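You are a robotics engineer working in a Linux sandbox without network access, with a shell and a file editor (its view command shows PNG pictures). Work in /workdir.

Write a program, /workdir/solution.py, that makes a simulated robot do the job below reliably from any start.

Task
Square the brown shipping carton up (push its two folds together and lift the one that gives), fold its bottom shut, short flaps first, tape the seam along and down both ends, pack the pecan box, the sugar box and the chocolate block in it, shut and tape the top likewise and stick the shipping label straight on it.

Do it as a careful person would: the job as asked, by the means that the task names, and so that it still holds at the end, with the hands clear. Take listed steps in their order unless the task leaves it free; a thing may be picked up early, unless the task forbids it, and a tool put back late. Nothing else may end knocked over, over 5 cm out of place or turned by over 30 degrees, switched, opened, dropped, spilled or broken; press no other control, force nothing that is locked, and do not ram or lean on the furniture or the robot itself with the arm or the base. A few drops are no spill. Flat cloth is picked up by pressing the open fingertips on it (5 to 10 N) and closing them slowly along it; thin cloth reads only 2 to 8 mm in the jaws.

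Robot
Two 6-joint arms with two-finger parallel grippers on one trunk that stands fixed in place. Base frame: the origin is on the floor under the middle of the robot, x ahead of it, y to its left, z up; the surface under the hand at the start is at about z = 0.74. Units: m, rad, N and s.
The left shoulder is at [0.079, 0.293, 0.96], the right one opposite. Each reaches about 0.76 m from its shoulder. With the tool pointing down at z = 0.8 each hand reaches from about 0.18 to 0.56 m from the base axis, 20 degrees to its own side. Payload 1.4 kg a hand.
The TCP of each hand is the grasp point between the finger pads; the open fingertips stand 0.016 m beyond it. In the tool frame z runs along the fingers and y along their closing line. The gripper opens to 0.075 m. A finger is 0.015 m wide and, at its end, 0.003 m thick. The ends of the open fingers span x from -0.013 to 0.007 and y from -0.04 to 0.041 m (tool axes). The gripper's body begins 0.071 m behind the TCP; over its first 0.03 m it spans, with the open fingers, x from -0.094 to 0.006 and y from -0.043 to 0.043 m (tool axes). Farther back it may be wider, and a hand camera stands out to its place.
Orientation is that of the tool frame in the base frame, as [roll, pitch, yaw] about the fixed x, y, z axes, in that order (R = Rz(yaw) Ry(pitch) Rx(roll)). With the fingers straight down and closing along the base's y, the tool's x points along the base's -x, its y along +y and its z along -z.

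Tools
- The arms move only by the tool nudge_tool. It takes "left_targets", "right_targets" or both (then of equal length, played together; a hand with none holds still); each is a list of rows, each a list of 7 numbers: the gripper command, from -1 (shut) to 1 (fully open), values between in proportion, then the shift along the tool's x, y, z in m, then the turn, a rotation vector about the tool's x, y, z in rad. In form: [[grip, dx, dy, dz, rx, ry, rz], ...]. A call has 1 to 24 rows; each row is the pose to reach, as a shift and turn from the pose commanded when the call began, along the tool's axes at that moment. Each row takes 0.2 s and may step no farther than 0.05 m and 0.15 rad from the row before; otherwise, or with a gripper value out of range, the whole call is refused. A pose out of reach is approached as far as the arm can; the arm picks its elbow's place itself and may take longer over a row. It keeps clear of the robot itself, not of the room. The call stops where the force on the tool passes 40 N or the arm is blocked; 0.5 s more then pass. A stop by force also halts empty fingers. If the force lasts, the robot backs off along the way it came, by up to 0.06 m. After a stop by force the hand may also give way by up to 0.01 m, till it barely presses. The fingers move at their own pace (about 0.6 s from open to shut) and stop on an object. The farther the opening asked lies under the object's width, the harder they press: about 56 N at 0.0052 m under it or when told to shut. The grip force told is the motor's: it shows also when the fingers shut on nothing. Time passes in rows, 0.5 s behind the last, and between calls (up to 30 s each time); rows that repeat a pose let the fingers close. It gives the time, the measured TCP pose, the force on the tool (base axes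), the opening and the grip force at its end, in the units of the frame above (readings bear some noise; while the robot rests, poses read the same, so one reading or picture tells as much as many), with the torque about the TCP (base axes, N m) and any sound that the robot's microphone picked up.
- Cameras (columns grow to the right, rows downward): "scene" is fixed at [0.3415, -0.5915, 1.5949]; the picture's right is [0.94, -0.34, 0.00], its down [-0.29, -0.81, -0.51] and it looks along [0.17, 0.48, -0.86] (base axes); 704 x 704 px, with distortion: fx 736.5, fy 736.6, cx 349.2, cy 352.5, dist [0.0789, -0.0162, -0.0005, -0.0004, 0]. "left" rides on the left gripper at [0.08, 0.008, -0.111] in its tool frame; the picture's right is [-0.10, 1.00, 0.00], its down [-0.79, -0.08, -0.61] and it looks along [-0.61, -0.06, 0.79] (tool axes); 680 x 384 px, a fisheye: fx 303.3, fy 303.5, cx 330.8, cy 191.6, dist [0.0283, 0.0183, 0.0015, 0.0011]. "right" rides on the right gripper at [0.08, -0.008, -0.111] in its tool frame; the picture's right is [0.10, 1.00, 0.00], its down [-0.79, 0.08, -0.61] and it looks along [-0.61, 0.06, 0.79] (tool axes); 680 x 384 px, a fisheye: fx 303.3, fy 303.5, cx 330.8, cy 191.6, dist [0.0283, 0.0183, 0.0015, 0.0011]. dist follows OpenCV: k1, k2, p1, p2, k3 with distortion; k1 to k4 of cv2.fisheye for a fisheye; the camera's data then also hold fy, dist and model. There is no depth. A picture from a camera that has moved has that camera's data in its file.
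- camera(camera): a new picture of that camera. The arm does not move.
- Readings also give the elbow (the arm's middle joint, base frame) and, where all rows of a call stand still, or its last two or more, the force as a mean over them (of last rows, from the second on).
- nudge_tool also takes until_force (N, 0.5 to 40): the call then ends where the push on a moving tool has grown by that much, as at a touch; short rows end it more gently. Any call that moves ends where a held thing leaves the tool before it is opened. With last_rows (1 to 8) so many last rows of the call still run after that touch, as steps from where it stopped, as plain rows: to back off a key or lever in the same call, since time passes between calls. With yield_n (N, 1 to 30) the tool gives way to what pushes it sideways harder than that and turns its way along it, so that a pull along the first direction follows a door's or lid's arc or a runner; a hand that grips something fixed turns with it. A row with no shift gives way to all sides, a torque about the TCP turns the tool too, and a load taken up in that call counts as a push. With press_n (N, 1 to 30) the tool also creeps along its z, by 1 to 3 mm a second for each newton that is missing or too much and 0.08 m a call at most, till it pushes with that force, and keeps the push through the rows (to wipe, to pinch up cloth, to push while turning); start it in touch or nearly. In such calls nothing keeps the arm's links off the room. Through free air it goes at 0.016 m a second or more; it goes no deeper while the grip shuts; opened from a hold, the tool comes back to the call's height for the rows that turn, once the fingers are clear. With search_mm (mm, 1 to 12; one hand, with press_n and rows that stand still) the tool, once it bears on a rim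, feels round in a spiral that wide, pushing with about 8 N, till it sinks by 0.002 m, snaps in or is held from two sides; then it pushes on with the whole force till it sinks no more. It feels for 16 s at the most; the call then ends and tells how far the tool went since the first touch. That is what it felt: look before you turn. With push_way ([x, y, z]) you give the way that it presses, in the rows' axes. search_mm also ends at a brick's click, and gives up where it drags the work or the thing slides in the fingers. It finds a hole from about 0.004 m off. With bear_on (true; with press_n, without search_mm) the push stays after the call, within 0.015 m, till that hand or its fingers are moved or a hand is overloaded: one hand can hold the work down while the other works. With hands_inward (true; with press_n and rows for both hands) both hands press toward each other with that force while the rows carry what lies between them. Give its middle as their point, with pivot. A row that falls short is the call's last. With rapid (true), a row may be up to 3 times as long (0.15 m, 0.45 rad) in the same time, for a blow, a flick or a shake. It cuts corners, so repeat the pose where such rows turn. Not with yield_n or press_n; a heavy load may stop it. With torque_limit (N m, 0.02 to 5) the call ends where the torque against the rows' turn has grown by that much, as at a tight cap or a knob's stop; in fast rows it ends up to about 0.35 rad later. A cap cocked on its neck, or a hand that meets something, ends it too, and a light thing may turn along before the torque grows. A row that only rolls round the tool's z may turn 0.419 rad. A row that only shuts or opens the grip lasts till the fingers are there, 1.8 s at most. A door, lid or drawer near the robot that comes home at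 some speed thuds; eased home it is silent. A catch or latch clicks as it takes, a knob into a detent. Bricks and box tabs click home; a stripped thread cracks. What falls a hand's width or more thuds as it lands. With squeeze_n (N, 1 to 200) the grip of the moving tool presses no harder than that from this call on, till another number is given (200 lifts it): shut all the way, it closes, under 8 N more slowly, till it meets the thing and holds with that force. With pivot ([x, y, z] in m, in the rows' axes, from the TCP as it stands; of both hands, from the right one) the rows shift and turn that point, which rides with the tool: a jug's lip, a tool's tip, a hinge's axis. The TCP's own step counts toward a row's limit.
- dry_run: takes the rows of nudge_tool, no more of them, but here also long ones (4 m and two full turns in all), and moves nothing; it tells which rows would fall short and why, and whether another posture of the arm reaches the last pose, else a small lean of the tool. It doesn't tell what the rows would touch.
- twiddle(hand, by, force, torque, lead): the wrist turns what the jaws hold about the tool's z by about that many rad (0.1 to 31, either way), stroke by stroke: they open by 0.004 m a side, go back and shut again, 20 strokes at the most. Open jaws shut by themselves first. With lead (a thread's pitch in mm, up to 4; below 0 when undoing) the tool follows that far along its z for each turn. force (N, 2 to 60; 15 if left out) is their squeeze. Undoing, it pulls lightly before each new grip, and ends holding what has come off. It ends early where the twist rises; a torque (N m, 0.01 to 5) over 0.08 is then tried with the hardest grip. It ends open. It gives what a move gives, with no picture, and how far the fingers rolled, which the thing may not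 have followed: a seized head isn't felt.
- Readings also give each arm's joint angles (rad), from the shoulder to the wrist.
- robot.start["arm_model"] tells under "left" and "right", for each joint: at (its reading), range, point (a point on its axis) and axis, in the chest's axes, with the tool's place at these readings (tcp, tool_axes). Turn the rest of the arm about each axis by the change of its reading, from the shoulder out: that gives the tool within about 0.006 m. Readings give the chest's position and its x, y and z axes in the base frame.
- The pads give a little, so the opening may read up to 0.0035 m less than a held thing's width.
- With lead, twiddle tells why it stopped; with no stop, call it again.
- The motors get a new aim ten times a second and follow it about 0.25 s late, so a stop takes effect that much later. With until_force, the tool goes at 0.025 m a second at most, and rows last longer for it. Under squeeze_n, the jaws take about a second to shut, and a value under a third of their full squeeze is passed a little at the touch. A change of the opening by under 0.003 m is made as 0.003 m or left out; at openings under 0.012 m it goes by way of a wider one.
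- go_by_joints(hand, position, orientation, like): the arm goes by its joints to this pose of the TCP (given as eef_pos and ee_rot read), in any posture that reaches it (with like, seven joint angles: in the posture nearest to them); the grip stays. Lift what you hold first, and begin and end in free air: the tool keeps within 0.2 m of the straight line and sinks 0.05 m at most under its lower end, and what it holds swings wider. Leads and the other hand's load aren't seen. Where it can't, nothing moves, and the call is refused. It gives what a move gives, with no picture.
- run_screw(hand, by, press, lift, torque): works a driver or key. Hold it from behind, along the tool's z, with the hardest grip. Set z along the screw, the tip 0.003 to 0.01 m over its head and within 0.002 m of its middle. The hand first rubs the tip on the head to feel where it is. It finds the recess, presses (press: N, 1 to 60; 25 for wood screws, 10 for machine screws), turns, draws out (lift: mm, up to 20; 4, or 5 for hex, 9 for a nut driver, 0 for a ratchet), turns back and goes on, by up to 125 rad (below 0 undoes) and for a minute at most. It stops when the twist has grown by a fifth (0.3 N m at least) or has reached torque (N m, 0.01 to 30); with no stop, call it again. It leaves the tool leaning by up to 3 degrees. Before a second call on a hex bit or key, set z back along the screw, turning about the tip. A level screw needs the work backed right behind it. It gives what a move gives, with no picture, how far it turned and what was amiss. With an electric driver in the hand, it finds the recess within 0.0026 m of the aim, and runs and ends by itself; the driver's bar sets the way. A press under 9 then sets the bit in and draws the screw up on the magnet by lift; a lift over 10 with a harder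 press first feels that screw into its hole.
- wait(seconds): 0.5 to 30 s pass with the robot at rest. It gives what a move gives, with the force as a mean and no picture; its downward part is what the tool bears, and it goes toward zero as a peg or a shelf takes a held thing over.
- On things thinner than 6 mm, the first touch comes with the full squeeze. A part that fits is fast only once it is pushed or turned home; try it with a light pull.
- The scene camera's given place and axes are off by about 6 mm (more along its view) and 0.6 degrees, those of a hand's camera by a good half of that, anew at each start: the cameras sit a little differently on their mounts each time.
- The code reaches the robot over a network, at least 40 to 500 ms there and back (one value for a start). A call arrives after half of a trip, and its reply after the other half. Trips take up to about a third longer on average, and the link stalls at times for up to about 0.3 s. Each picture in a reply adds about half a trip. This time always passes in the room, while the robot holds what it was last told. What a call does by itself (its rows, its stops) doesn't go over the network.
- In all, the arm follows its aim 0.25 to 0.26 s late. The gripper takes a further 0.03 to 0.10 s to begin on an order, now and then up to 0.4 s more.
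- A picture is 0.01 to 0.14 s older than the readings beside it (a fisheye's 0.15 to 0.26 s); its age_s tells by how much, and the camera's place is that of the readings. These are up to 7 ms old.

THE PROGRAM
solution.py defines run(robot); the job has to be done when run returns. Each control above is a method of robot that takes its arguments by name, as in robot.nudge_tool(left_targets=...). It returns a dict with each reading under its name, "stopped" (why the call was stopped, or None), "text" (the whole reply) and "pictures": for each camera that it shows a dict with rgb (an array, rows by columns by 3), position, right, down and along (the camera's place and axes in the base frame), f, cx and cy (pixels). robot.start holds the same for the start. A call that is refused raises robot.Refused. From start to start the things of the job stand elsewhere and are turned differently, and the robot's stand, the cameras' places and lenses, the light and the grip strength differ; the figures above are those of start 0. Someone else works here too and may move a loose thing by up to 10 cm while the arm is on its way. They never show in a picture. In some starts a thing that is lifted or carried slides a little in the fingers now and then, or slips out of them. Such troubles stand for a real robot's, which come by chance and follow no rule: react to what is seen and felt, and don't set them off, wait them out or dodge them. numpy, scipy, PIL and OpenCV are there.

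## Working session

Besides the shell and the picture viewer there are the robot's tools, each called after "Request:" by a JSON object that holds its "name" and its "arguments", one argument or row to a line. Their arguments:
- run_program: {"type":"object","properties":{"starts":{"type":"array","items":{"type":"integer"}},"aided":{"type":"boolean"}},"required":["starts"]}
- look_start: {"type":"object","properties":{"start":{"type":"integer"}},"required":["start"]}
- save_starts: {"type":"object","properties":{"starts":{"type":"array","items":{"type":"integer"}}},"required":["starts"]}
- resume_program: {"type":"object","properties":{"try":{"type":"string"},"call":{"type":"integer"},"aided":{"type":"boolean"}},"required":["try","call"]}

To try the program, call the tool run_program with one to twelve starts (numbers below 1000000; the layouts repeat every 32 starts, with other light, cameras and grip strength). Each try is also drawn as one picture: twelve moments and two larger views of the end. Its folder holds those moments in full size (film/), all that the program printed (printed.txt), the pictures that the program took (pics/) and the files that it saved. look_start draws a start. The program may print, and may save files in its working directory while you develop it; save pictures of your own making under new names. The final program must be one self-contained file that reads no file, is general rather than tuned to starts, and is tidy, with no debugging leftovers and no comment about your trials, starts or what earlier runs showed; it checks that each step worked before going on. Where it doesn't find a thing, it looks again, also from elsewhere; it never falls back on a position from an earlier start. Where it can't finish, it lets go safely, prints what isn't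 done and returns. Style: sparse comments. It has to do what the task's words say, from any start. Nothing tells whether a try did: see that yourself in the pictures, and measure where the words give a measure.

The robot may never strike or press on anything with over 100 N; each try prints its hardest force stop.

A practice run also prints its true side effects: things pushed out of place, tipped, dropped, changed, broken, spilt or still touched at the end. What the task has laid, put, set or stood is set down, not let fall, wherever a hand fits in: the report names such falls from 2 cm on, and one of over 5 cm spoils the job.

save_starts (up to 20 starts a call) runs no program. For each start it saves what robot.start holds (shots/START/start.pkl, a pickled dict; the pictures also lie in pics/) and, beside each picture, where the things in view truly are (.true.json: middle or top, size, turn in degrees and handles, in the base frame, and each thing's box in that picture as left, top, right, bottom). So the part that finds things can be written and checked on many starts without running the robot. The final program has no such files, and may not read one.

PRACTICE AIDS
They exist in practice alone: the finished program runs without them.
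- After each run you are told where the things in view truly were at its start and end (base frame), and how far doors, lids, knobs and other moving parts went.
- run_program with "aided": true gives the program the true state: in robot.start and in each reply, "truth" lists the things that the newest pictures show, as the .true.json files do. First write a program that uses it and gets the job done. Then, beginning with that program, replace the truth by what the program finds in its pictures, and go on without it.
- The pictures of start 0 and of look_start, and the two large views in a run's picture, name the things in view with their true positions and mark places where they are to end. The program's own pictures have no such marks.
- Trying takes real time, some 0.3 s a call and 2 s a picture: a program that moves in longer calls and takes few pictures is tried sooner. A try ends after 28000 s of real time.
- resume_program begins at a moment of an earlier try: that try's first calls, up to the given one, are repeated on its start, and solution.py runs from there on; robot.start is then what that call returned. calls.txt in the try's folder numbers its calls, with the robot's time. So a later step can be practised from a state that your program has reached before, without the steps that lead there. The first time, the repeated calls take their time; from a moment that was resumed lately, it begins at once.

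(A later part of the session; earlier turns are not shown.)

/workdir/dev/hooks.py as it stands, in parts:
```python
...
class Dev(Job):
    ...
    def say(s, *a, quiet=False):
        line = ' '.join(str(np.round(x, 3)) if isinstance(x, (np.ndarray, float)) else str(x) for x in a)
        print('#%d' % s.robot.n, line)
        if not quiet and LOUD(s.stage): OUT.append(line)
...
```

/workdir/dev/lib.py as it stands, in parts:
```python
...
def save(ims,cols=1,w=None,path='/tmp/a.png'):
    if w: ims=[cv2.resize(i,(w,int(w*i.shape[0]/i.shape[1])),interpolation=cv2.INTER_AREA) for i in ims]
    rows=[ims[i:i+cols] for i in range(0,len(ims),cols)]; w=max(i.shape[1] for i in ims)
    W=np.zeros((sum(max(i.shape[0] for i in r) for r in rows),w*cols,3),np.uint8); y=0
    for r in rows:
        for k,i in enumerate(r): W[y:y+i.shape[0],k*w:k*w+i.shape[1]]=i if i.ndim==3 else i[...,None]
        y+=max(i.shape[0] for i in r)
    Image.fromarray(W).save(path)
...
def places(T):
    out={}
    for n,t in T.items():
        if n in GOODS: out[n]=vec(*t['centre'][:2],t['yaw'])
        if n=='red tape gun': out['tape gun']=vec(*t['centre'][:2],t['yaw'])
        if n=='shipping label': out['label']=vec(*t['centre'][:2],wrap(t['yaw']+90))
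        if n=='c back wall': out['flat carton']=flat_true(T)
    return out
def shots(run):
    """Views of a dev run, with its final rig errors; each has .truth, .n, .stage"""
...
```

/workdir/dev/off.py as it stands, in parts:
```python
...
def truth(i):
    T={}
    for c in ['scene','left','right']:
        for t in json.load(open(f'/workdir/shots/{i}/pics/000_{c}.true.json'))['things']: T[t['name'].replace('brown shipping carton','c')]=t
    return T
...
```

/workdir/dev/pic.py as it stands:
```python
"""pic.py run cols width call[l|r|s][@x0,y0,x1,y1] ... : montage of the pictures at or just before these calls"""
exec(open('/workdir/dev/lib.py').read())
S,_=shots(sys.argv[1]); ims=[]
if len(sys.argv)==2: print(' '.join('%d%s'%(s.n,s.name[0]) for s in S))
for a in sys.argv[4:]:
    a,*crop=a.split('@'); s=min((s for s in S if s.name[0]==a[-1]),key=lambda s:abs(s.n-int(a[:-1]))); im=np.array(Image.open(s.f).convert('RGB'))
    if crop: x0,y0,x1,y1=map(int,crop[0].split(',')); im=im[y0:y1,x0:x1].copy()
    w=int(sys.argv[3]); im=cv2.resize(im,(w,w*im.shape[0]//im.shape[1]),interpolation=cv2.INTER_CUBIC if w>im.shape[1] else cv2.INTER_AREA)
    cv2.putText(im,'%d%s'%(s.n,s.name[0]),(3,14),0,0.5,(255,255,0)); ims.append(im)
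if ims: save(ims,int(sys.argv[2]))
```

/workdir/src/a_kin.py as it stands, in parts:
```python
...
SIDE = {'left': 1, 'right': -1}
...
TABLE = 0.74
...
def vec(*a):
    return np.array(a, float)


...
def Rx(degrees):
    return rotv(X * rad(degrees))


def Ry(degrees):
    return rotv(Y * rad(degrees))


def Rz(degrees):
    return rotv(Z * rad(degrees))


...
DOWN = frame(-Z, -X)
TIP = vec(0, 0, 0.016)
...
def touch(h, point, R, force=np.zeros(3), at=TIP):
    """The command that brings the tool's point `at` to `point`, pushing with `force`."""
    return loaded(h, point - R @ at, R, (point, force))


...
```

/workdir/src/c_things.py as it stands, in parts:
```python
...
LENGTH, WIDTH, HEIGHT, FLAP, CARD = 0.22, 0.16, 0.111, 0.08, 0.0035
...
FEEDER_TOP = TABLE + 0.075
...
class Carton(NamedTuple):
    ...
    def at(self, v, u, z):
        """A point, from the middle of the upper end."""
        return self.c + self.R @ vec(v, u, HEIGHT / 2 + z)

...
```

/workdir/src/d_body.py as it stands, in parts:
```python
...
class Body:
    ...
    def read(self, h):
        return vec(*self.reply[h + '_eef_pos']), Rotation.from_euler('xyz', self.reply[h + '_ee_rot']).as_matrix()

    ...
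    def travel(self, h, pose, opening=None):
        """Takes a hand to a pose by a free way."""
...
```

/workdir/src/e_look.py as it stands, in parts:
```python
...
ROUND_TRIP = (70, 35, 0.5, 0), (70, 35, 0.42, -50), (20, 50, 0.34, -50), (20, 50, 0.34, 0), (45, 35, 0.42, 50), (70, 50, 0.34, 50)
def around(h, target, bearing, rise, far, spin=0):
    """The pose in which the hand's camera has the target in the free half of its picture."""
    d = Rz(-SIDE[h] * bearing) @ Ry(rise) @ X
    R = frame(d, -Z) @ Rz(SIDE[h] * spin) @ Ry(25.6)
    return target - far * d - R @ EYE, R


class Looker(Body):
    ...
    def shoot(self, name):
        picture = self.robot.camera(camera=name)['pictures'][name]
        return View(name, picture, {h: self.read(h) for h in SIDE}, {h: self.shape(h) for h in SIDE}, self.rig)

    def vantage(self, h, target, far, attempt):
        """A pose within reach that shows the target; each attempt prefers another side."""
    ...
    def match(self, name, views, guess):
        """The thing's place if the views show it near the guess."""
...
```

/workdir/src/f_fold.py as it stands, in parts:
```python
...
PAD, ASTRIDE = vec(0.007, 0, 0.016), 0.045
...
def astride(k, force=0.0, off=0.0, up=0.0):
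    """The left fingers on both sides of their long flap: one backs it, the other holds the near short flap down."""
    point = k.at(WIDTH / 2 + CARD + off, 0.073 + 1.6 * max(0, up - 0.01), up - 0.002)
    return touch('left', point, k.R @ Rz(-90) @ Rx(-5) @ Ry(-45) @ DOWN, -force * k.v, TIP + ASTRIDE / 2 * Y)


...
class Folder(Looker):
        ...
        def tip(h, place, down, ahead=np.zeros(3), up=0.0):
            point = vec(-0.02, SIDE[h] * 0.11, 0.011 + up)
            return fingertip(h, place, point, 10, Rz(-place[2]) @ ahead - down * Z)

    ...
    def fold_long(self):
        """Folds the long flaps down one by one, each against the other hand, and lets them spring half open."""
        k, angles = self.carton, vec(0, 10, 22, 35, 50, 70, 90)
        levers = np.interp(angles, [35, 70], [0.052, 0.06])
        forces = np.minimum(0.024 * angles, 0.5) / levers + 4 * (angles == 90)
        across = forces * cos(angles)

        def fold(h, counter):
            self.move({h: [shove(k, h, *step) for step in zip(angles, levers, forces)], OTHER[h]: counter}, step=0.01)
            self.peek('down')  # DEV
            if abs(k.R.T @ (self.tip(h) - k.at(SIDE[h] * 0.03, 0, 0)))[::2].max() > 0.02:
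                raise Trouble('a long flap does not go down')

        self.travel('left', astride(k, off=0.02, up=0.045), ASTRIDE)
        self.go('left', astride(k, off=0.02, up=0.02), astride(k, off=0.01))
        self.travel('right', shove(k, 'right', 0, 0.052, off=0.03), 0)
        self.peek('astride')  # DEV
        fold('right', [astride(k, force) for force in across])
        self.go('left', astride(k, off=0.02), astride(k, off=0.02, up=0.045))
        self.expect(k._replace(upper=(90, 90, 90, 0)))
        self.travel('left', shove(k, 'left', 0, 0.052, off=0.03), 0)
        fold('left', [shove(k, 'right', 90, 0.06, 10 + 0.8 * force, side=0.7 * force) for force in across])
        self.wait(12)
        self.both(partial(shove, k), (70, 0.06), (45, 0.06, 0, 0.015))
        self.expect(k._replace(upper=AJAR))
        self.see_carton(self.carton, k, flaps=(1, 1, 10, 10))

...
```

View /tmp/a.png

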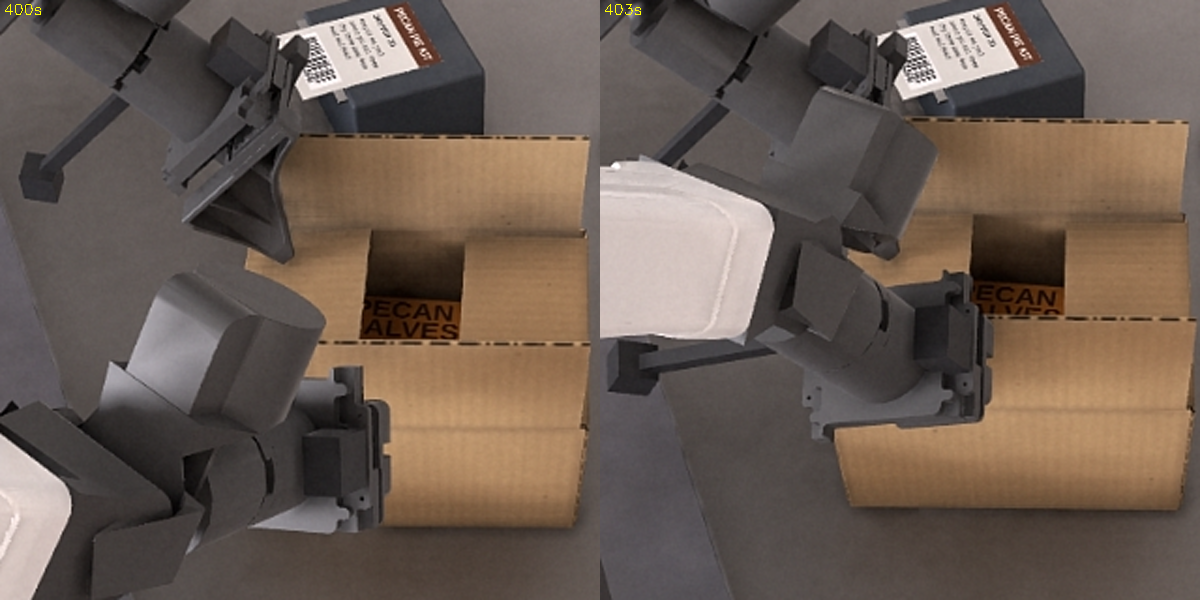

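```bash
cd /workdir; cat dev/sim.py dev/fake.py dev/lib.py dev/build.py dev/all.sh
```

```text
"""Kinematic stand-in: sim.py starts... ; prints troubles, least clearances and joint margins per stage"""
import sys,inspect,traceback,os
exec(open('/workdir/dev/lib.py').read())
L=pickle.load(open('/workdir/dev/layouts.pkl','rb'))
class Fake:
    class Refused(Exception): pass
    def __init__(s,st):
        s.r={k:v for k,v in st.items() if k!='pictures'}; s.start=dict(s.r); s.n=0; s.rows=0
    def nudge_tool(s,**kw):
        s.n+=1; s.r['stopped']=None; s.r['heard']='snap'
        for h in SIDE:
            rows=kw.get(h+'_targets')
            if not rows: continue
            A=np.vstack([np.zeros(7),rows]); assert 1<=len(rows)<=24
            assert norm(np.diff(A[:,1:4],axis=0),axis=1).max()<=0.05
            assert max(norm(logr(rotv(a).T@rotv(b))) for a,b in zip(A[:,4:],A[1:,4:]))<=0.15
            p,R=vec(*s.r[h+'_eef_pos']),rpy(s.r[h+'_ee_rot'])
            s.r[h+'_eef_pos']=p+R@A[-1,1:4]; s.r[h+'_ee_rot']=Rotation.from_matrix(R@rotv(A[-1,4:])).as_euler('xyz'); s.r[h+'_width']=(A[-1,0]+1)*0.0375
        s.rows+=len(A)-1
        return dict(s.r)
    def wait(s,seconds): s.n+=1; return dict(s.r)
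def caller(skip=('move','go','both','jaws','settle','step','caller','withdraw','to','rows')):
    f=sys._getframe()
    while f.f_code.co_name in skip: f=f.f_back
    return '%s:%d'%(f.f_code.co_name,f.f_lineno) if f.f_code.co_name!='travel' else 'travel<%s:%d'%(f.f_back.f_code.co_name,f.f_back.f_lineno)
class Sim(Job):
    pics=0
    def say(s,*a,**k):
        if LOUD: print('   ',*[np.round(x,3) if isinstance(x,(np.ndarray,float)) else x for x in a])
    def peek(s,*a): pass
    log_match=log_carton=log_stroke=checkpoint=peek_gun=peek
    def skip(s,i): s.stage=i; return i>LAST
    def failed(s,name,t): s.notes.append('FAIL[%d] %s @%s'%(s.stage,t,' '.join('%s:%d'%(f.name,f.lineno) for f in traceback.extract_tb(t.__traceback__)[1:5]))); raise StopIteration
    def shoot(s,name): s.pics+=1
    def calibrate(s):
        for n,p in s.true.items(): s.note(n,p)
    def match(s,name,views,guess): s.note(name,guess); return guess
    def seek(s,name,views): return s.places[name]
    def match_carton(s,views,k,**kw): return k.put(k.place),1
    def gun_in_hand(s,grip): return grip
    def drag_flat(s):
        goal=s.flat_spot(s.places['flat carton']); old=s.find
        def find(name,*a): s.note(name,goal); return old(name,*a)
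        s.find=find; r=super().drag_flat(); s.find=old; return r
    def jaws(s,h,opening,**o):
        super().jaws(h,opening,**o); f=sys._getframe(1)
        if opening==0 and 'squeeze_n' in o: s.reply[h+'_width']=s.robot.r[h+'_width']=f.f_locals.get('width',0.003)
    def move(s,ways,step=0.015,turn=0.1,**kw):
        rows=s.rows(ways,step,turn); who=caller()
        if not who.startswith('travel'):
          n=len(next(iter(rows.values())))
          for i in range(0,n,2) if n>1 else [0]:
            B={}
            for h in SIDE:
                q,m=ik(h,*(rows[h][i] if h in rows else s.aim(h))); B[h]=arm_balls(h,q,s.shape(h))
                if h not in rows: continue
                if m<0.0: s.worst(who,h[0]+' limit',m*100)
                for name,boxes in {**s.world,'trunk':TRUNK}.items():
                    b=B[h][:len(s.shape(h))] if name=='trunk' else B[h]
                    if name in('carton','flat carton','table') or (name==sys._getframe(2).f_locals.get('name')): continue
                    if name=='tape gun' and who.split(':')[0] in('close_in','let_gun_go','shift_gun'): continue
                    d=(distance(boxes,b[:,:3])-b[:,3]).min()
                    if d<0: s.worst(who,h[0]+' '+name,d*1e3)
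            d=apart(*B.values())
            if d<0.0: s.worst(who,'arms',d*1e3)
        return super().move(ways,step,turn,**kw)
    def worst(s,who,what,d): key='[%d]%s %s'%(s.stage,who.split(':')[0] if not LOUD else who,what); s.bad[key]=min(s.bad.get(key,0),d)
    def expect(s,k):
        super().expect(k); P=lattice(k.plates(),0.02)
        for name,boxes in s.world.items():
            if name not in('carton','table') and (d:=distance(boxes,P).min())<0: s.worst(caller(('expect','caller','see_carton')),'carton in '+name,d*1e3)
if os.path.exists('/workdir/dev/sim_extra.py'): exec(open('/workdir/dev/sim_extra.py').read())
o=dict(a.split('=') for a in sys.argv[1:] if '=' in a); LAST=int(o.get('last',99)); LOUD=int(o.get('loud',0))
for n in [int(a) for a in sys.argv[1:] if '=' not in a] or range(32):
    job=Sim(Fake(pickle.load(open(f'/workdir/shots/{n}/start.pkl','rb')))); job.true=L[n]; job.notes=[]; job.bad={}; t=time.time()
    try: job.work()
    except StopIteration: pass
    except Exception: job.notes.append(traceback.format_exc()[-700:])
    print(n,'calls %d rows %d pics %d %.0fs'%(job.robot.n,job.robot.rows,job.pics,time.time()-t),'; '.join('%s %d'%x for x in job.bad.items() if x[1]<=-1),*job.notes,flush=True)
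# kinematic dry run of solution.py: fake.py [cx cy cz yaw_of_a updown]
import sys,os,io,contextlib
os.makedirs('/tmp/fake',exist_ok=True); os.chdir('/tmp/fake')
G={}; exec(compile(open('/workdir/solution.py').read(),'/workdir/solution.py','exec'),G); globals().update({k:v for k,v in G.items() if not k.startswith('__')})
st=pickle.loads(base64.b64decode(STATE)) if STATE else {'cmd':{h:(vec(0.33,0.16*SIDE[h],0.956),DOWN) for h in SIDE},'grip':{h:1 for h in SIDE}}
class Fake:
    class Refused(Exception): pass
    def __init__(s):
        s.p=dict(st['cmd']); s.g=dict(st['grip']); s.t=0; s.start=s.read()
    def read(s):
        r={'time':s.t,'stopped':None,'text':'','pictures':{}}
        for h in SIDE:
            r.update({h+'_eef_pos':s.p[h][0],h+'_ee_rot':to_rpy(s.p[h][1]),h+'_contact_force':np.zeros(3),h+'_torque':np.zeros(3),h+'_width':(s.g[h]+1)*0.0375,h+'_gripper_force':0,h+'_joint angles':ik(h,*s.p[h])[0]})
        return r
    def nudge_tool(s,left_targets=None,right_targets=None,**kw):
        for h,rows in (('left',left_targets),('right',right_targets)):
            if rows is None: continue
            A=np.array([[0]*7]+rows); assert len(rows)<=24
            assert np.linalg.norm(np.diff(A[:,1:4],axis=0),axis=1).max()<=0.05
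            p,R=s.p[h]; s.p[h]=(p+R@A[-1,1:4],R@rotv(A[-1,4:])); s.g[h]=A[-1,0]; n=len(rows)
        s.t+=0.2*n+0.7
        return s.read()
    def wait(s,seconds): s.t+=seconds; return s.read()
    def go_by_joints(s,hand,position,orientation): s.p[hand]=(vec(*position),rpy(orientation)); return s.read()
    def camera(s,camera): return {'pictures':{camera:None}}
if len(sys.argv)>1:
    a=list(map(float,sys.argv[1:])); A=Rz(a[3])@X; H=Z*a[4]
    k=(vec(*a[:3]),np.column_stack([A,np.cross(H,A),H]),90,{})
else: k=st.get('last_k')
G['true_carton']=lambda b,*c:k
G['report']=lambda b,tag,*c:k
G['state']=lambda *a:None
G["gun_truth"]=lambda *a:None; G["roller_truth"]=lambda *a:(None,None)
f=io.StringIO()
with contextlib.redirect_stdout(f): G['run'](Fake())
print(f.getvalue().split(' '*3000)[0])
import glob,pickle,json,time,sys
from PIL import Image
for f in sorted(glob.glob('/workdir/src/[a-x]_*.py')): exec(compile(open(f).read(),f,'exec'))
np.set_printoptions(precision=4, suppress=True, linewidth=200)
def rpy(r): return Rotation.from_euler('xyz', r).as_matrix()
def dataset(start,run='064'):
    data,st,T=pickle.load(open(f'/workdir/runs/{run}_start{start}/data.pkl','rb')); rig=Rig()
    return [View(c,p,{h:(vec(*r[h+'_eef_pos']),rpy(r[h+'_ee_rot'])) for h in SIDE},{h:hand_balls(r[h+'_width']) for h in SIDE},rig) for c,p,r in data],rig,T
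def flat_true(T):
    w=T['c back wall']; yaw=heading(-vec(*w['axis'])); return vec(*(vec(*w['centre'])+Rz(yaw)@vec(0,0.08,0))[:2],yaw)
def draw(view,parts,cover=(),reach=6,gamma=0.8,im=None):
    im=np.clip(255*(view.rgb/255)**gamma,0,255).astype(np.uint8).copy() if im is None else im
    for colour,boxes in parts.items():
        keep,uv,n=outline(view,boxes,edge_marks(boxes,0.008),cover)
        if not len(keep): continue
        m=find_edges(view,colour,uv,n,reach)
        for p,x in zip(uv,m): cv2.circle(im,tuple((p*4).round().astype(int).tolist()),5,(0,255,0) if abs(x)<2 else (255,0,255),-1,shift=2)
    return im
def save(ims,cols=1,w=None,path='/tmp/a.png'):
    if w: ims=[cv2.resize(i,(w,int(w*i.shape[0]/i.shape[1])),interpolation=cv2.INTER_AREA) for i in ims]
    rows=[ims[i:i+cols] for i in range(0,len(ims),cols)]; w=max(i.shape[1] for i in ims)
    W=np.zeros((sum(max(i.shape[0] for i in r) for r in rows),w*cols,3),np.uint8); y=0
    for r in rows:
        for k,i in enumerate(r): W[y:y+i.shape[0],k*w:k*w+i.shape[1]]=i if i.ndim==3 else i[...,None]
        y+=max(i.shape[0] for i in r)
    Image.fromarray(W).save(path)
def layout(s):
    T={}
    for c in ('scene','left','right'):
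        for t in json.load(open(f'/workdir/shots/{s}/pics/000_{c}.true.json'))['things']: T[t['name'].replace('brown shipping carton','c')]=t
    return T
def places(T):
    out={}
    for n,t in T.items():
        if n in GOODS: out[n]=vec(*t['centre'][:2],t['yaw'])
        if n=='red tape gun': out['tape gun']=vec(*t['centre'][:2],t['yaw'])
        if n=='shipping label': out['label']=vec(*t['centre'][:2],wrap(t['yaw']+90))
        if n=='c back wall': out['flat carton']=flat_true(T)
    return out
def shots(run):
    """Views of a dev run, with its final rig errors; each has .truth, .n, .stage"""
    d=glob.glob(f'/workdir/runs/{run}*')[0]; S,err=pickle.load(open(d+'/shots.pkl','rb')); rig=Rig(); rig.error=err.copy(); out=[]
    files=[f for f in sorted(glob.glob(d+'/pics/*.png')) if not f.split('/')[-1].startswith('000')]
    files=sorted(files,key=lambda f:int(f.split("/")[-1].split("_")[0]))[-len(S):]; assert all(m["name"] in f for m,f in zip(S,files))
    class Lazy:
        def __init__(s,m,f): s.m,s.f=m,f; s.__dict__.update(n=m['n'],name=m['name'],stage=m['stage'],truth=m['truth'])
        def __call__(s):
            m=s.m; rig.grey[m['name']]=m['grey']; R=m['told'][1]
            pic=dict(rgb=np.array(Image.open(s.f).convert('RGB')),position=m['told'][0],right=R[:,0],down=R[:,1],along=R[:,2],f=m['f'][0],fy=m['f'][1],cx=m['c'][0],cy=m['c'][1],dist=m['k'],model='fisheye' if m['fisheye'] else '')
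            v=View(m['name'],pic,m['read'],m['hands'],rig); v.truth,v.n,v.stage=m['truth'],m['n'],m['stage']; return v
    return [Lazy(m,f) for m,f in zip(S,files)],rig
"""build.py final | [last=N] [peek=1,2] [loud=1,2] [strict=0] [from=RUN:ck] [body=file] [tail=N]"""
import sys,glob,base64
src=''.join(open(f).read() for f in sorted(glob.glob('/workdir/src/[a-x]_*.py')))
if sys.argv[1:]==['final']:
    src=''.join(l for l in src.splitlines(True) if not l.rstrip().endswith('# DEV'))
else:
    o=dict(a.split('=') for a in sys.argv[1:]); st=''
    if 'from' in o:
        run,ck=o['from'].split(':'); st=base64.b64encode(open(glob.glob(f'/workdir/runs/{run}*')[0]+f'/ck_{ck}.pkl','rb').read()).decode()
        import pickle; print('resume',glob.glob(f'/workdir/runs/{run}*')[0],'call',pickle.loads(base64.b64decode(st))['calls'])
    src+=open('/workdir/dev/hooks.py').read()
    src+=f"\nSTATE={st!r}\nLAST={o.get('last',99)}\nSTRICT={o.get('strict',1)}\nTAIL={o.get('tail',1500)}\nPEEK=lambda i:i in [{o.get('peek','')}]\nLOUD=lambda i:i in [{o.get('loud',o.get('peek',''))}]\nBODY=None\n"
    if 'body' in o: src+=open(f"/workdir/dev/{o['body']}.py").read()
compile(src,'s','exec'); open('/workdir/solution.py','w').write(src)
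export OMP_NUM_THREADS=1 OPENBLAS_NUM_THREADS=1; (python3 dev/sim.py $(seq 0 15) "$@" > /tmp/s1.txt &  python3 dev/sim.py $(seq 16 31) "$@" > /tmp/s2.txt; wait); cat /tmp/s1.txt /tmp/s2.txt | grep '^[0-9]' | sed 's/calls.*s  *\[/[/; /calls.*s *$/d' | cut -c1-420
```

```bash
cd /workdir; python3 - <<'E'
import re
s=open('src/f_fold.py').read()
s=s.replace("""    point = k.at(WIDTH / 2 + CARD + off, 0.073 + 1.6 * max(0, up - 0.01), up - 0.002)
    return touch('left', point, k.R @ Rz(-90) @ Rx(-5) @ Ry(-45) @ DOWN, -force * k.v, TIP + ASTRIDE / 2 * Y)""",
"""    point = k.at(WIDTH / 2 + CARD + off, 0.075 + 1.6 * max(0, up - 0.015), up - 0.008)
    return touch('left', point, k.R @ Rz(-90) @ Rx(-5) @ Ry(-53) @ DOWN, -force * k.v - 2 * (up == 0) * Z, TIP + ASTRIDE / 2 * Y)""")
s=s.replace("""            if abs(k.R.T @ (self.tip(h) - k.at(SIDE[h] * 0.03, 0, 0)))[::2].max() > 0.02:""","""            if max((self.tip(h) - k.at(SIDE[h] * 0.03, 0, 0)) @ way for way in (SIDE[h] * k.v, Z)) > 0.02:""")
s=s.replace("astride(k, off=0.02, up=0.045)","astride(k, off=0.02, up=0.05)").replace("astride(k, off=0.02, up=0.02)","astride(k, off=0.02, up=0.025)")
open('src/f_fold.py','w').write(s)
E
python3 dev/sim.py 27 0 5 loud=0; python3 dev/build.py last=11 peek=10,11 from=071_start27:10swivelled tail=2500
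```

```text
shut and tape the bottom: a long flap does not go down
27 calls 81 rows 473 pics 18 2s  FAIL[4] a long flap does not go down @seal:220 fold_long:306 fold:300
shut and tape the bottom: a long flap does not go down
0 calls 81 rows 497 pics 18 3s  FAIL[4] a long flap does not go down @seal:220 fold_long:306 fold:300
shut and tape the bottom: a long flap does not go down
5 calls 81 rows 478 pics 18 2s  FAIL[4] a long flap does not go down @seal:220 fold_long:306 fold:300
resume /workdir/runs/071_start27 call 395
```

Request:
{"name": "resume_program", "arguments": {
  "try": "071_start27",
  "call": 395,
  "aided": true
}}

```text
start 27: the program ran to its end; ended at 894 s after 128 calls; force stops 0; side effects: none; picture: runs/074_start27/film.png
truly, at the start (base frame, m): brown shipping carton middle [0.425, 0.1, 0.742], turned -90.0 degrees; pecan box middle [0.436, 0.316, 0.762], turned 87.0 degrees; brown shipping carton inside top [0.375, 0.1, 0.823], turned -90.0 degrees; sugar box middle [0.275, -0.273, 0.762], turned 75.0 degrees; chocolate block middle [0.29, 0.36, 0.753], turned -92.0 degrees; shipping label middle [0.518, 0.31, 0.815], turned -90.0 degrees; brown shipping carton back bottom flap middle [0.329, -0.06, 0.751], turned to 0.0 degrees (shut 90.0, open 0.0); brown shipping carton right bottom flap middle [0.333, -0.09, 0.745], turned to -0.0 degrees (shut 90.0, open 0.0); brown shipping carton left bottom flap middle [0.333, 0.13, 0.748], turned to 0.0 degrees (shut 90.0, open 0.0); brown shipping carton back wall middle [0.425, -0.06, 0.751], turned to 178.0 degrees (shut 90.0, open 0.0); brown shipping carton front bottom flap middle [0.329, 0.1, 0.742], turned to 0.0 degrees (shut 90.0, open 0.0); brown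 shipping carton left wall middle [0.425, 0.13, 0.748], turned to 2.0 degrees (shut 90.0, open 0.0); label feeder middle [0.544, 0.31, 0.777], turned -90.0 degrees; brown shipping carton right wall middle [0.425, -0.09, 0.745], turned to 2.0 degrees (shut 90.0, open 0.0); brown shipping carton left top flap middle [0.517, 0.13, 0.748], turned to 0.0 degrees (shut 90.0, open 0.0); brown shipping carton back top flap middle [0.521, -0.06, 0.751], turned to 0.0 degrees (shut 90.0, open 0.0)
truly, at the end (base frame, m): brown shipping carton middle [0.418, -0.07, 0.797], turned 158.0 degrees; shipping label middle [0.518, 0.31, 0.815], turned -90.0 degrees; brown shipping carton right top flap middle [0.384, 0.03, 0.849], turned to 90.0 degrees (shut 90.0, open 0.0); red tape gun middle [0.498, -0.313, 0.769], turned 11.0 degrees; brown shipping carton right wall middle [0.347, 0.047, 0.797], turned to 92.2 degrees (shut 90.0, open 0.0); brown shipping carton back top flap middle [0.469, 0.042, 0.853], turned to 90.3 degrees (shut 90.0, open 0.0); brown shipping carton back wall middle [0.484, 0.08, 0.797], turned to 87.8 degrees (shut 90.0, open 0.0); brown shipping carton front top flap middle [0.433, -0.032, 0.853], turned to 90.2 degrees (shut 90.0, open 0.0); label feeder middle [0.544, 0.31, 0.777], turned -90.0 degrees; brown shipping carton left top flap middle [0.518, -0.02, 0.848], turned to 91.1 degrees (shut 90.0, open 0.0); brown shipping carton left wall middle [0.555, -0.036, 0.797], turned to 92.2 degrees (shut 90.0, open 0.0)
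truly, parts that move: brown shipping carton back bottom flap turns from 90 (shut) to 0 (open) degrees: 0 at the start, 0 to 0 on the way, 0 at the end; brown shipping carton right bottom flap turns from 90 (shut) to 0 (open) degrees: -0 at the start, -0 to -0 on the way, -0 at the end; brown shipping carton left bottom flap turns from 90 (shut) to 0 (open) degrees: 0 at the start, 0 to 0 on the way, 0 at the end; brown shipping carton back wall turns from 90 (shut) to 0 (open) degrees: 178 at the start, 87.8 to 178 on the way, 87.8 at the end; brown shipping carton front bottom flap turns from 90 (shut) to 0 (open) degrees: 0 at the start, 0 to 90 on the way, 90 at the end; brown shipping carton left wall turns from 90 (shut) to 0 (open) degrees: 2 at the start, 2 to 92.2 on the way, 92.2 at the end; brown shipping carton right wall turns from 90 (shut) to 0 (open) degrees: 2 at the start, 2 to 92.2 on the way, 92.2 at the end; brown shipping carton left top flap turns from 90 (shut) to 0 (open) degrees: 0 at the start, 0 to 91.2 on the way, 91.1 at the end
                                                                                                                                                                                                                                                                                                                                                                                                                                                                                                                                                                                                                                                                                                                                                                                                                                                                                                                                                                                                                                                                                                                                                                                                                                                                
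[10]
astride c(447 6 797) y67 th92 lt91 rt94 
down c(447 6 797) y67 th92 ft90 lt91 rt95 
down c(447 6 797) y67 th92 bt90 fb90 ft90 lt91 rt90 
saw k (446 -4 65) sk-1 [90 90 54 55] 0.86 2.3 | c(447 6 797) y67 th92 bt53 ft53 lt91 rt89
gripped tape gun 0.0218 c(447 6 797) y67 th92 bt53 fb90 ft53 lt91 rt89 
in hand [-0.004 -0.     0.    -0.417] 1.0 0.016
spanned c(447 6 797) y67 th92 bt89 fb90 ft90 lt91 rt90 
roller true (6 -151 27) b84 s0 est (-1 -152 23) c(447 6 797) y67 th92 bt89 fb90 ft90 lt91 rt90
roller true (7 -148 -41) b84 s0 est (1 -147 -45) c(447 6 797) y67 th92 bt89 fb90 ft90 lt91 rt90
roller true (4 -139 -53) b85 s0 est (-2 -141 -55) c(447 6 797) y67 th92 bt89 fb90 ft90 lt91 rt90
roller true (4 -126 -50) b85 s0 est (0 -117 -53) c(447 6 797) y67 th92 bt89 fb90 ft90 lt91 rt90
roller true (8 96 13) b40 s0 est (1 99 10) c(447 6 797) y67 th92 bt90 fb90 ft90 lt91 rt90
roller true (12 125 -47) b39 s0 est (1 118 -46) c(451 5 797) y68 th92 bt90 ft90 lt91 rt90
saw k (450 -4 67) sk-1 [90 90 90 91] 0.90 2.3 | c(451 5 797) y68 th92 bt90 ft90 lt91 rt90
[11]
gripped tape gun 0.0218 c(451 5 797) y68 th92 bt90 ft90 lt91 rt90 
saw tape gu (486 -355 51) e(-18 -19 -1) 0.62 0.8
gripped tape gun 0.0218 c(451 5 797) y68 th92 bt90 fb90 ft90 lt91 rt90 
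calls 523 time 893 real 337
```

View /workdir/runs/074_start27/film.png

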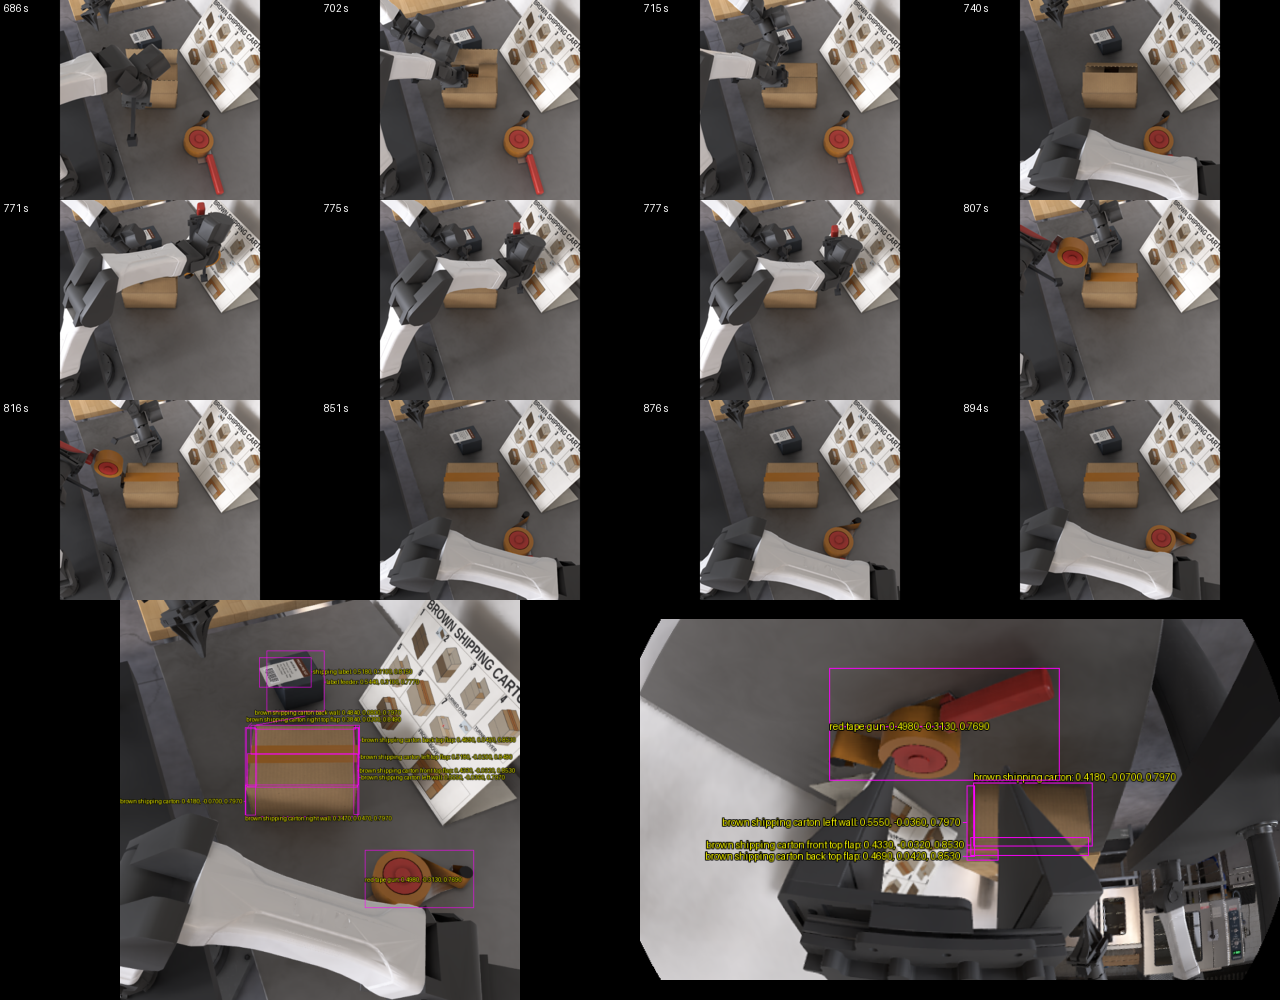

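```bash
cd /workdir; python3 dev/pic.py 074; grep -v '^ *$' runs/074_start27/printed.txt | cut -c1-160 | head -90
```

```text
400s 403s 408s 413s 414l 415r 417s 418r 421r 426r 430r 434s 436l 437s 439l 440s 442l 443s 446s 464s 472s 487s 488l 489r 491s 492r 494r 499r 507s 508r 510r 515r 522s 523r
CK 10 call 395 time 686 real 0
CK 10swivelled call 395 time 686 real 0
#400 astride c(447 6 797) y67 th92 lt91 rt94 
#400     l(403 92 848) F[ 1  0 -3] r(335 -80 904) F[-1  0  1]
#403 down c(447 6 797) y67 th92 ft90 lt91 rt95 
#403     l(401 85 847) F[ 0  0 -2] r(363 -6 852) F[  4   2 -16]
#408 down c(447 6 797) y67 th92 bt90 fb90 ft90 lt91 rt90 
#408     l(394 53 851) F[ -1  -2 -12] r(365 -6 853) F[  4   3 -14]
#415 saw k (446 -4 65) sk-1 [90 90 54 55] 0.86 2.3 | c(447 6 797) y67 th92 bt53 ft53 lt91 rt89
CK 10held call 415 time 736 real 83
#418 saw tape gu (507 -351 74) e(-15 -16 -2) 0.84 1.8
#421 saw tape gu (508 -350 74) e(-14 -15 -2) 0.82 0.6
#426 gripped tape gun 0.0218 c(447 6 797) y67 th92 bt53 fb90 ft53 lt91 rt89 
#426     l(328 201 984) F[0 1 0] r(511 -401 753) F[ 0  0 -1]
#430 in hand [-0.004 -0.     0.    -0.417] 1.0 0.016
#434 spanned c(447 6 797) y67 th92 bt89 fb90 ft90 lt91 rt90 
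#434     l(416 15 852) F[  0  -1 -15] r(604 -62 1070) F[1 1 4]
#435 stroke [-0.15  0.02 85.    0.    0.  ] e (-1 -1 3) F [ 0.3  0.1 -1.4] 
#437 roller true (6 -151 27) b84 s0 est (-1 -152 23) c(447 6 797) y67 th92 bt89 fb90 ft90 lt91 rt90
#438 stroke [-0.146 -0.05  85.     0.     0.   ] e (1 -2 5) F [ 0.9  0.  -1.3] 
#440 roller true (7 -148 -41) b84 s0 est (1 -147 -45) c(447 6 797) y67 th92 bt89 fb90 ft90 lt91 rt90
#441 stroke [-0.14 -0.05 85.    0.    0.  ] e (-2 0 -5) F [ 0.2  0.1 -0.6] 
#443 roller true (4 -139 -53) b85 s0 est (-2 -141 -55) c(447 6 797) y67 th92 bt89 fb90 ft90 lt91 rt90
#444 stroke [-0.126 -0.05  85.     2.     0.   ] e (-1 3 -2) F [ 0.6  1.9 -0.9] 
#445 stroke [-0.126 -0.05  85.     6.     0.   ] e (0 9 -3) F [ 1.1  5.5 -1.3] rip
#446 roller true (4 -126 -50) b85 s0 est (0 -117 -53) c(447 6 797) y67 th92 bt89 fb90 ft90 lt91 rt90
#447 stroke [-0.126 -0.03  85.     6.     0.7  ] e (0 8 -2) F [ 0.8  5.6 -0.5] rip
#448 stroke [-0.126 -0.012 85.     6.     0.7  ] e (-1 8 -2) F [ 1.   5.8 -0.3] rip
#449 stroke [-0.126 -0.005 85.     1.     0.7  ] e (1 3 3) F [0.4 1.2 0.2] 
#450 stroke [-0.126  0.022 85.     0.3    0.7  ] e (4 2 3) F [-0.9  0.5  0.7] 
#451 stroke [-0.103  0.02  85.     0.7    0.5  ] e (0 10 3) F [-0.   0.2  0.5] 
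#452 stroke [-0.103  0.014 85.     0.6   -2.   ] e (-4 10 -2) F [ 0.4 -0.  -2.2] 
#453 stroke [-0.103  0.014 85.     0.6   -6.   ] e (-4 10 -4) F [ 0.4 -0.1 -5.7] rip
#454 stroke [-0.09   0.014 85.     0.6   -6.   ] e (-2 -1 -5) F [ 0.8 -0.1 -6.3] 
#458 stroke [-0.07   0.014 75.128  0.7   -6.   ] e (1 -6 -5) F [ 0.2  0.2 -6. ] rip
#459 stroke [-0.036  0.014 68.503  0.7   -6.   ] e (1 -6 -5) F [-0.2  0.3 -5.7] rip
#460 stroke [-0.002  0.014 61.877  0.7   -6.   ] e (1 -4 -4) F [-0.   0.5 -5.7] rip
#461 stroke [ 0.032  0.014 55.251  0.7   -6.   ] e (1 -2 -4) F [ 0.9 -0.1 -6.7] rip
#462 stroke [ 0.066  0.014 48.626  0.7   -6.   ] e (0 0 -4) F [ 0.6 -0.1 -6.1] rip
#463 stroke [ 0.1    0.014 42.     0.7   -6.   ] e (1 -1 -3) F [ 1.1 -0.5 -6.4] rip
#464 roller true (8 96 13) b40 s0 est (1 99 10) c(447 6 797) y67 th92 bt90 fb90 ft90 lt91 rt90
#465 stroke [ 0.11   0.014 40.     0.7   -1.   ] e (4 -1 0) F [-1.7  2.   0.5] rip
#466 stroke [ 0.136  0.014 40.     0.7   -0.3  ] e (3 2 0) F [-1.6  1.5  0.4] 
#467 stroke [ 0.134 -0.012 40.     0.5   -0.7  ] e (-1 2 -3) F [-0.6  0.7 -0. ] 
#468 stroke [ 0.126 -0.012 40.    -2.    -0.6  ] e (-5 -2 -3) F [ 0.6 -2.2 -0.9] rip
#469 stroke [ 0.126 -0.012 40.    -6.    -0.6  ] e (-8 -9 -1) F [-0.1 -4.7  0.2] 
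#470 stroke [ 0.126 -0.03  40.    -6.    -0.6  ] e (-1 -9 5) F [ 0.7 -5.6 -1. ] rip
#471 stroke [ 0.126 -0.05  40.    -6.    -0.6  ] e (1 -8 4) F [ 1.  -5.9 -1.4] rip
#472 roller true (12 125 -47) b39 s0 est (1 118 -46) c(451 5 797) y68 th92 bt90 ft90 lt91 rt90
#473 stroke [ 0.122 -0.05  45.    -4.    -0.5  ] e (6 -4 -1) F [-1.1 -2.8  0.1] 
#474 stroke [ 0.122 -0.05  50.    -4.    -0.5  ] e (1 -3 -1) F [-1.2 -2.8  0.5] snap
#475 stroke [ 0.146 -0.05  50.     0.     0.   ] e (0 -6 2) F [-0.6  0.8  0.6] 
#476 stroke [ 0.166 -0.04  50.     0.     0.   ] e (1 -3 -3) F [-2.1  1.7  1.6] 
#477 stroke [ 0.166  0.05  50.     0.     0.   ] e (1 -1 -1) F [-1.5  1.2  0.9] 
#489 saw k (450 -4 67) sk-1 [90 90 90 91] 0.90 2.3 | c(451 5 797) y68 th92 bt90 ft90 lt91 rt90
CK 11 call 489 time 847 real 268
#492 saw tape gu (505 -355 75) e(-15 -16 -1) 0.80 1.9
#494 saw tape gu (506 -354 75) e(-14 -15 -1) 0.83 0.6
#499 gripped tape gun 0.0218 c(451 5 797) y68 th92 bt90 ft90 lt91 rt90 
#499     l(329 200 983) F[0 1 1] r(510 -402 754) F[ 0  0 -1]
#508 saw tape gu (490 -353 51) e(-14 -17 -1) 0.75 2.0
#510 saw tape gu (486 -355 51) e(-18 -19 -1) 0.62 0.8
#515 gripped tape gun 0.0218 c(451 5 797) y68 th92 bt90 fb90 ft90 lt91 rt90 
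#515     l(328 200 983) F[-1  1  1] r(462 -413 756) F[ 0  0 -1]
#523 saw tape gu (485 -329 11) e(-13 -16 0) 0.77 1.8
[10]
astride c(447 6 797) y67 th92 lt91 rt94 
down c(447 6 797) y67 th92 ft90 lt91 rt95 
down c(447 6 797) y67 th92 bt90 fb90 ft90 lt91 rt90 
saw k (446 -4 65) sk-1 [90 90 54 55] 0.86 2.3 | c(447 6 797) y67 th92 bt53 ft53 lt91 rt89
gripped tape gun 0.0218 c(447 6 797) y67 th92 bt53 fb90 ft53 lt91 rt89 
in hand [-0.004 -0.     0.    -0.417] 1.0 0.016
spanned c(447 6 797) y67 th92 bt89 fb90 ft90 lt91 rt90 
roller true (6 -151 27) b84 s0 est (-1 -152 23) c(447 6 797) y67 th92 bt89 fb90 ft90 lt91 rt90
roller true (7 -148 -41) b84 s0 est (1 -147 -45) c(447 6 797) y67 th92 bt89 fb90 ft90 lt91 rt90
roller true (4 -139 -53) b85 s0 est (-2 -141 -55) c(447 6 797) y67 th92 bt89 fb90 ft90 lt91 rt90
roller true (4 -126 -50) b85 s0 est (0 -117 -53) c(447 6 797) y67 th92 bt89 fb90 ft90 lt91 rt90
roller true (8 96 13) b40 s0 est (1 99 10) c(447 6 797) y67 th92 bt90 fb90 ft90 lt91 rt90
roller true (12 125 -47) b39 s0 est (1 118 -46) c(451 5 797) y68 th92 bt90 ft90 lt91 rt90
saw k (450 -4 67) sk-1 [90 90 90 91] 0.90 2.3 | c(451 5 797) y68 th92 bt90 ft90 lt91 rt90
[11]
gripped tape gun 0.0218 c(451 5 797) y68 th92 bt90 ft90 lt91 rt90 
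saw tape gu (486 -355 51) e(-18 -19 -1) 0.62 0.8
gripped tape gun 0.0218 c(451 5 797) y68 th92 bt90 fb90 ft90 lt91 rt90 
calls 523 time 893 real 337
```

```bash
cd /workdir; python3 - <<'E'
exec(open('/workdir/dev/lib.py').read())
import glob
for f in sorted(glob.glob('runs/074_start27/pics/*.json'))[:3]: print(f)
S,rig=shots('074')
for s in S:
    if 'leaflet' in s.truth: print(s.n,s.name,s.truth['leaflet'].get('box'), end='; ')
print()
print(S[3].truth.get('shipping label'),S[3].truth.get('label feeder'))
E
ls runs | head -80 | tr '\n' ' '
```

```text
runs/074_start27/pics/448_right.json
runs/074_start27/pics/453_scene.json
runs/074_start27/pics/456_scene.json
400 scene None; 403 scene None; 408 scene None; 430 right None; 434 scene None; 436 left None; 437 scene None; 439 left None; 440 scene None; 442 left None; 443 scene None; 446 scene None; 464 scene None; 472 scene None; 
{'name': 'shipping label', 'centre': [0.518, 0.31, 0.815], 'size': [0.076, 0.114, 0.0], 'yaw': -90.0, 'tilt': 0, 'foot_top_z': [0.814, 0.816]} {'name': 'label feeder', 'centre': [0.544, 0.31, 0.777], 'size': [0.12, 0.118, 0.075], 'yaw': -90.0, 'tilt': 0, 'foot_top_z': [0.74, 0.815]}
003_start2 004_start2 005_start27 006_start27 007_start27 008_start27 009_start27 010_start27 011_start27 012_start27 013_start27 014_start27 015_start27 016_start27 017_start27 018_start27 019_start27 020_start27 021_start27 022_start27 023_start27 024_start27 025_start27 026_start27 027_start27 028_start27 029_start27 030_start27 031_start27 032_start27 033_start27 034_start27 035_start27 036_start27 037_start27 038_start27 039_start27 040_start27 041_start27 042_start27 043_start27 044_start27 045_start27 046_start27 047_start27 048_start27 049_start27 050_start27 051_start27 052_start27 053_start27 054_start27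 055_start27 056_start27 057_start27 058_start27 059_start27 060_start27 061_start27 062_start27 063_start27 064_start13 064_start19 064_start21 064_start30 064_start4 064_start6 065_start0 065_start13 065_start27 066_start0 066_start27 067_start0 067_start27 068_start27 069_start27 070_start27 071_start27 072_start27 073_start27 
```

```bash
cd /workdir; cat > dev/b2.py <<'E'
def BODY(job):
    L = job.places['leaflet']; p = job.places['label']
    job.say('leaflet', L, 'label', p)
    for h, y in (('left', 0.1), ('right', -0.1)):
        t = vec(L[0], L[1], TABLE) + Rz(L[2]) @ Ry(30) @ vec(0, y, 0.07)
        try:
            job.travel(h, job.vantage(h, t, 0.22, 3), 0.075); job.shoot(h)
        except Trouble as e: job.say(e)
        job.travel(h, around(h, vec(0.44, 0, TABLE + 0.02), *ROUND_TRIP[0]))
    for a in range(3):
        try:
            job.travel('left', job.vantage('left', vec(p[0] - 0.04, p[1], FEEDER_TOP), 0.2, a), 0.075); v = job.shoot('left')
            job.match('label', [v], p)
        except Trouble as e: job.say(e)
    job.travel('left', around('left', vec(p[0] - 0.04, p[1], FEEDER_TOP), 20, 20, 0.24)); job.shoot('left')
E
python3 dev/build.py peek=11 from=074_start27:11 body=b2
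```

```text
resume /workdir/runs/074_start27 call 489
```

Request:
{"name": "resume_program", "arguments": {
  "try": "074_start27",
  "call": 489,
  "aided": true
}}

```text
start 27: the program ran to its end; ended at 858 s after 16 calls; force stops 2, the hardest at 46 N; side effects: none; picture: runs/075_start27/film.png
truly, at the start (base frame, m): brown shipping carton middle [0.425, 0.1, 0.742], turned -90.0 degrees; pecan box middle [0.436, 0.316, 0.762], turned 87.0 degrees; brown shipping carton inside top [0.375, 0.1, 0.823], turned -90.0 degrees; sugar box middle [0.275, -0.273, 0.762], turned 75.0 degrees; chocolate block middle [0.29, 0.36, 0.753], turned -92.0 degrees; shipping label middle [0.518, 0.31, 0.815], turned -90.0 degrees; brown shipping carton back bottom flap middle [0.329, -0.06, 0.751], turned to 0.0 degrees (shut 90.0, open 0.0); brown shipping carton right bottom flap middle [0.333, -0.09, 0.745], turned to -0.0 degrees (shut 90.0, open 0.0); brown shipping carton left bottom flap middle [0.333, 0.13, 0.748], turned to 0.0 degrees (shut 90.0, open 0.0); brown shipping carton back wall middle [0.425, -0.06, 0.751], turned to 178.0 degrees (shut 90.0, open 0.0); brown shipping carton front bottom flap middle [0.329, 0.1, 0.742], turned to 0.0 degrees (shut 90.0, open 0.0); brown shipping carton left wall middle [0.425, 0.13, 0.748], turned to 2.0 degrees (shut 90.0, open 0.0); label feeder middle [0.544, 0.31, 0.777], turned -90.0 degrees; brown shipping carton right wall middle [0.425, -0.09, 0.745], turned to 2.0 degrees (shut 90.0, open 0.0); brown shipping carton left top flap middle [0.517, 0.13, 0.748], turned to 0.0 degrees (shut 90.0, open 0.0); brown shipping carton back top flap middle [0.521, -0.06, 0.751], turned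 to 0.0 degrees (shut 90.0, open 0.0)
truly, at the end (base frame, m): brown shipping carton middle [0.413, -0.063, 0.797], turned 155.0 degrees; shipping label middle [0.518, 0.31, 0.815], turned -90.0 degrees; label feeder middle [0.544, 0.31, 0.777], turned -90.0 degrees; brown shipping carton back wall middle [0.487, 0.084, 0.797], turned to 87.8 degrees (shut 90.0, open 0.0); red tape gun middle [0.555, -0.355, 0.769], turned 37.0 degrees; brown shipping carton back top flap middle [0.473, 0.054, 0.877], turned to 53.3 degrees (shut 90.0, open 0.0); brown shipping carton right wall middle [0.348, 0.057, 0.797], turned to 92.2 degrees (shut 90.0, open 0.0); brown shipping carton right top flap middle [0.384, 0.039, 0.85], turned to 88.8 degrees (shut 90.0, open 0.0); brown shipping carton back bottom flap middle [0.47, 0.047, 0.742], turned to 90.0 degrees (shut 90.0, open 0.0); brown shipping carton front top flap middle [0.426, -0.033, 0.877], turned to 53.1 degrees (shut 90.0, open 0.0); brown shipping carton front bottom flap middle [0.43, -0.026, 0.742], turned to 90.0 degrees (shut 90.0, open 0.0); brown shipping carton left top flap middle [0.515, -0.018, 0.848], turned to 91.0 degrees (shut 90.0, open 0.0); brown shipping carton left wall middle [0.551, -0.036, 0.797], turned to 92.2 degrees (shut 90.0, open 0.0)
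truly, parts that move: brown shipping carton back bottom flap turns from 90 (shut) to 0 (open) degrees: 0 at the start, 0 to 90 on the way, 90 at the end; brown shipping carton right bottom flap turns from 90 (shut) to 0 (open) degrees: -0 at the start, -0 to -0 on the way, -0 at the end; brown shipping carton left bottom flap turns from 90 (shut) to 0 (open) degrees: 0 at the start, 0 to 0 on the way, 0 at the end; brown shipping carton back wall turns from 90 (shut) to 0 (open) degrees: 178 at the start, 87.8 to 178 on the way, 87.8 at the end; brown shipping carton front bottom flap turns from 90 (shut) to 0 (open) degrees: 0 at the start, 0 to 90 on the way, 90 at the end; brown shipping carton left wall turns from 90 (shut) to 0 (open) degrees: 2 at the start, 2 to 92.2 on the way, 92.2 at the end; brown shipping carton right wall turns from 90 (shut) to 0 (open) degrees: 2 at the start, 2 to 92.2 on the way, 92.2 at the end; brown shipping carton left top flap turns from 90 (shut) to 0 (open) degrees: 0 at the start, 0 to 91.2 on the way, 91 at the end
                                                                                                                                                                                                                                                                                                                                                                                                                                                                                                                                                                                                                                                                                                                                                                                                                                                                                                                                                                                                                                                                                                                                                                                                                                                                                                                                                                            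                                                                                                                                                                                                                                                                                                                                                                                                                                                                                                                                                                                                                                                                                                                                                                                                                                                                                                                                                                                                                                                                                                                                
leaflet [ 0.682 -0.017 -1.571] label [ 0.524  0.298 -1.603]
calls 505 time 857 real 32
```

```bash
cd /workdir; python3 dev/pic.py 075; python3 - <<'E'
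exec(open('/workdir/dev/lib.py').read())
S,rig=shots('075')
save([np.array(Image.open(s.f).convert('RGB')) for s in S],2)
E
```

```text
492l 496r 499l 501l 503l 505l
```

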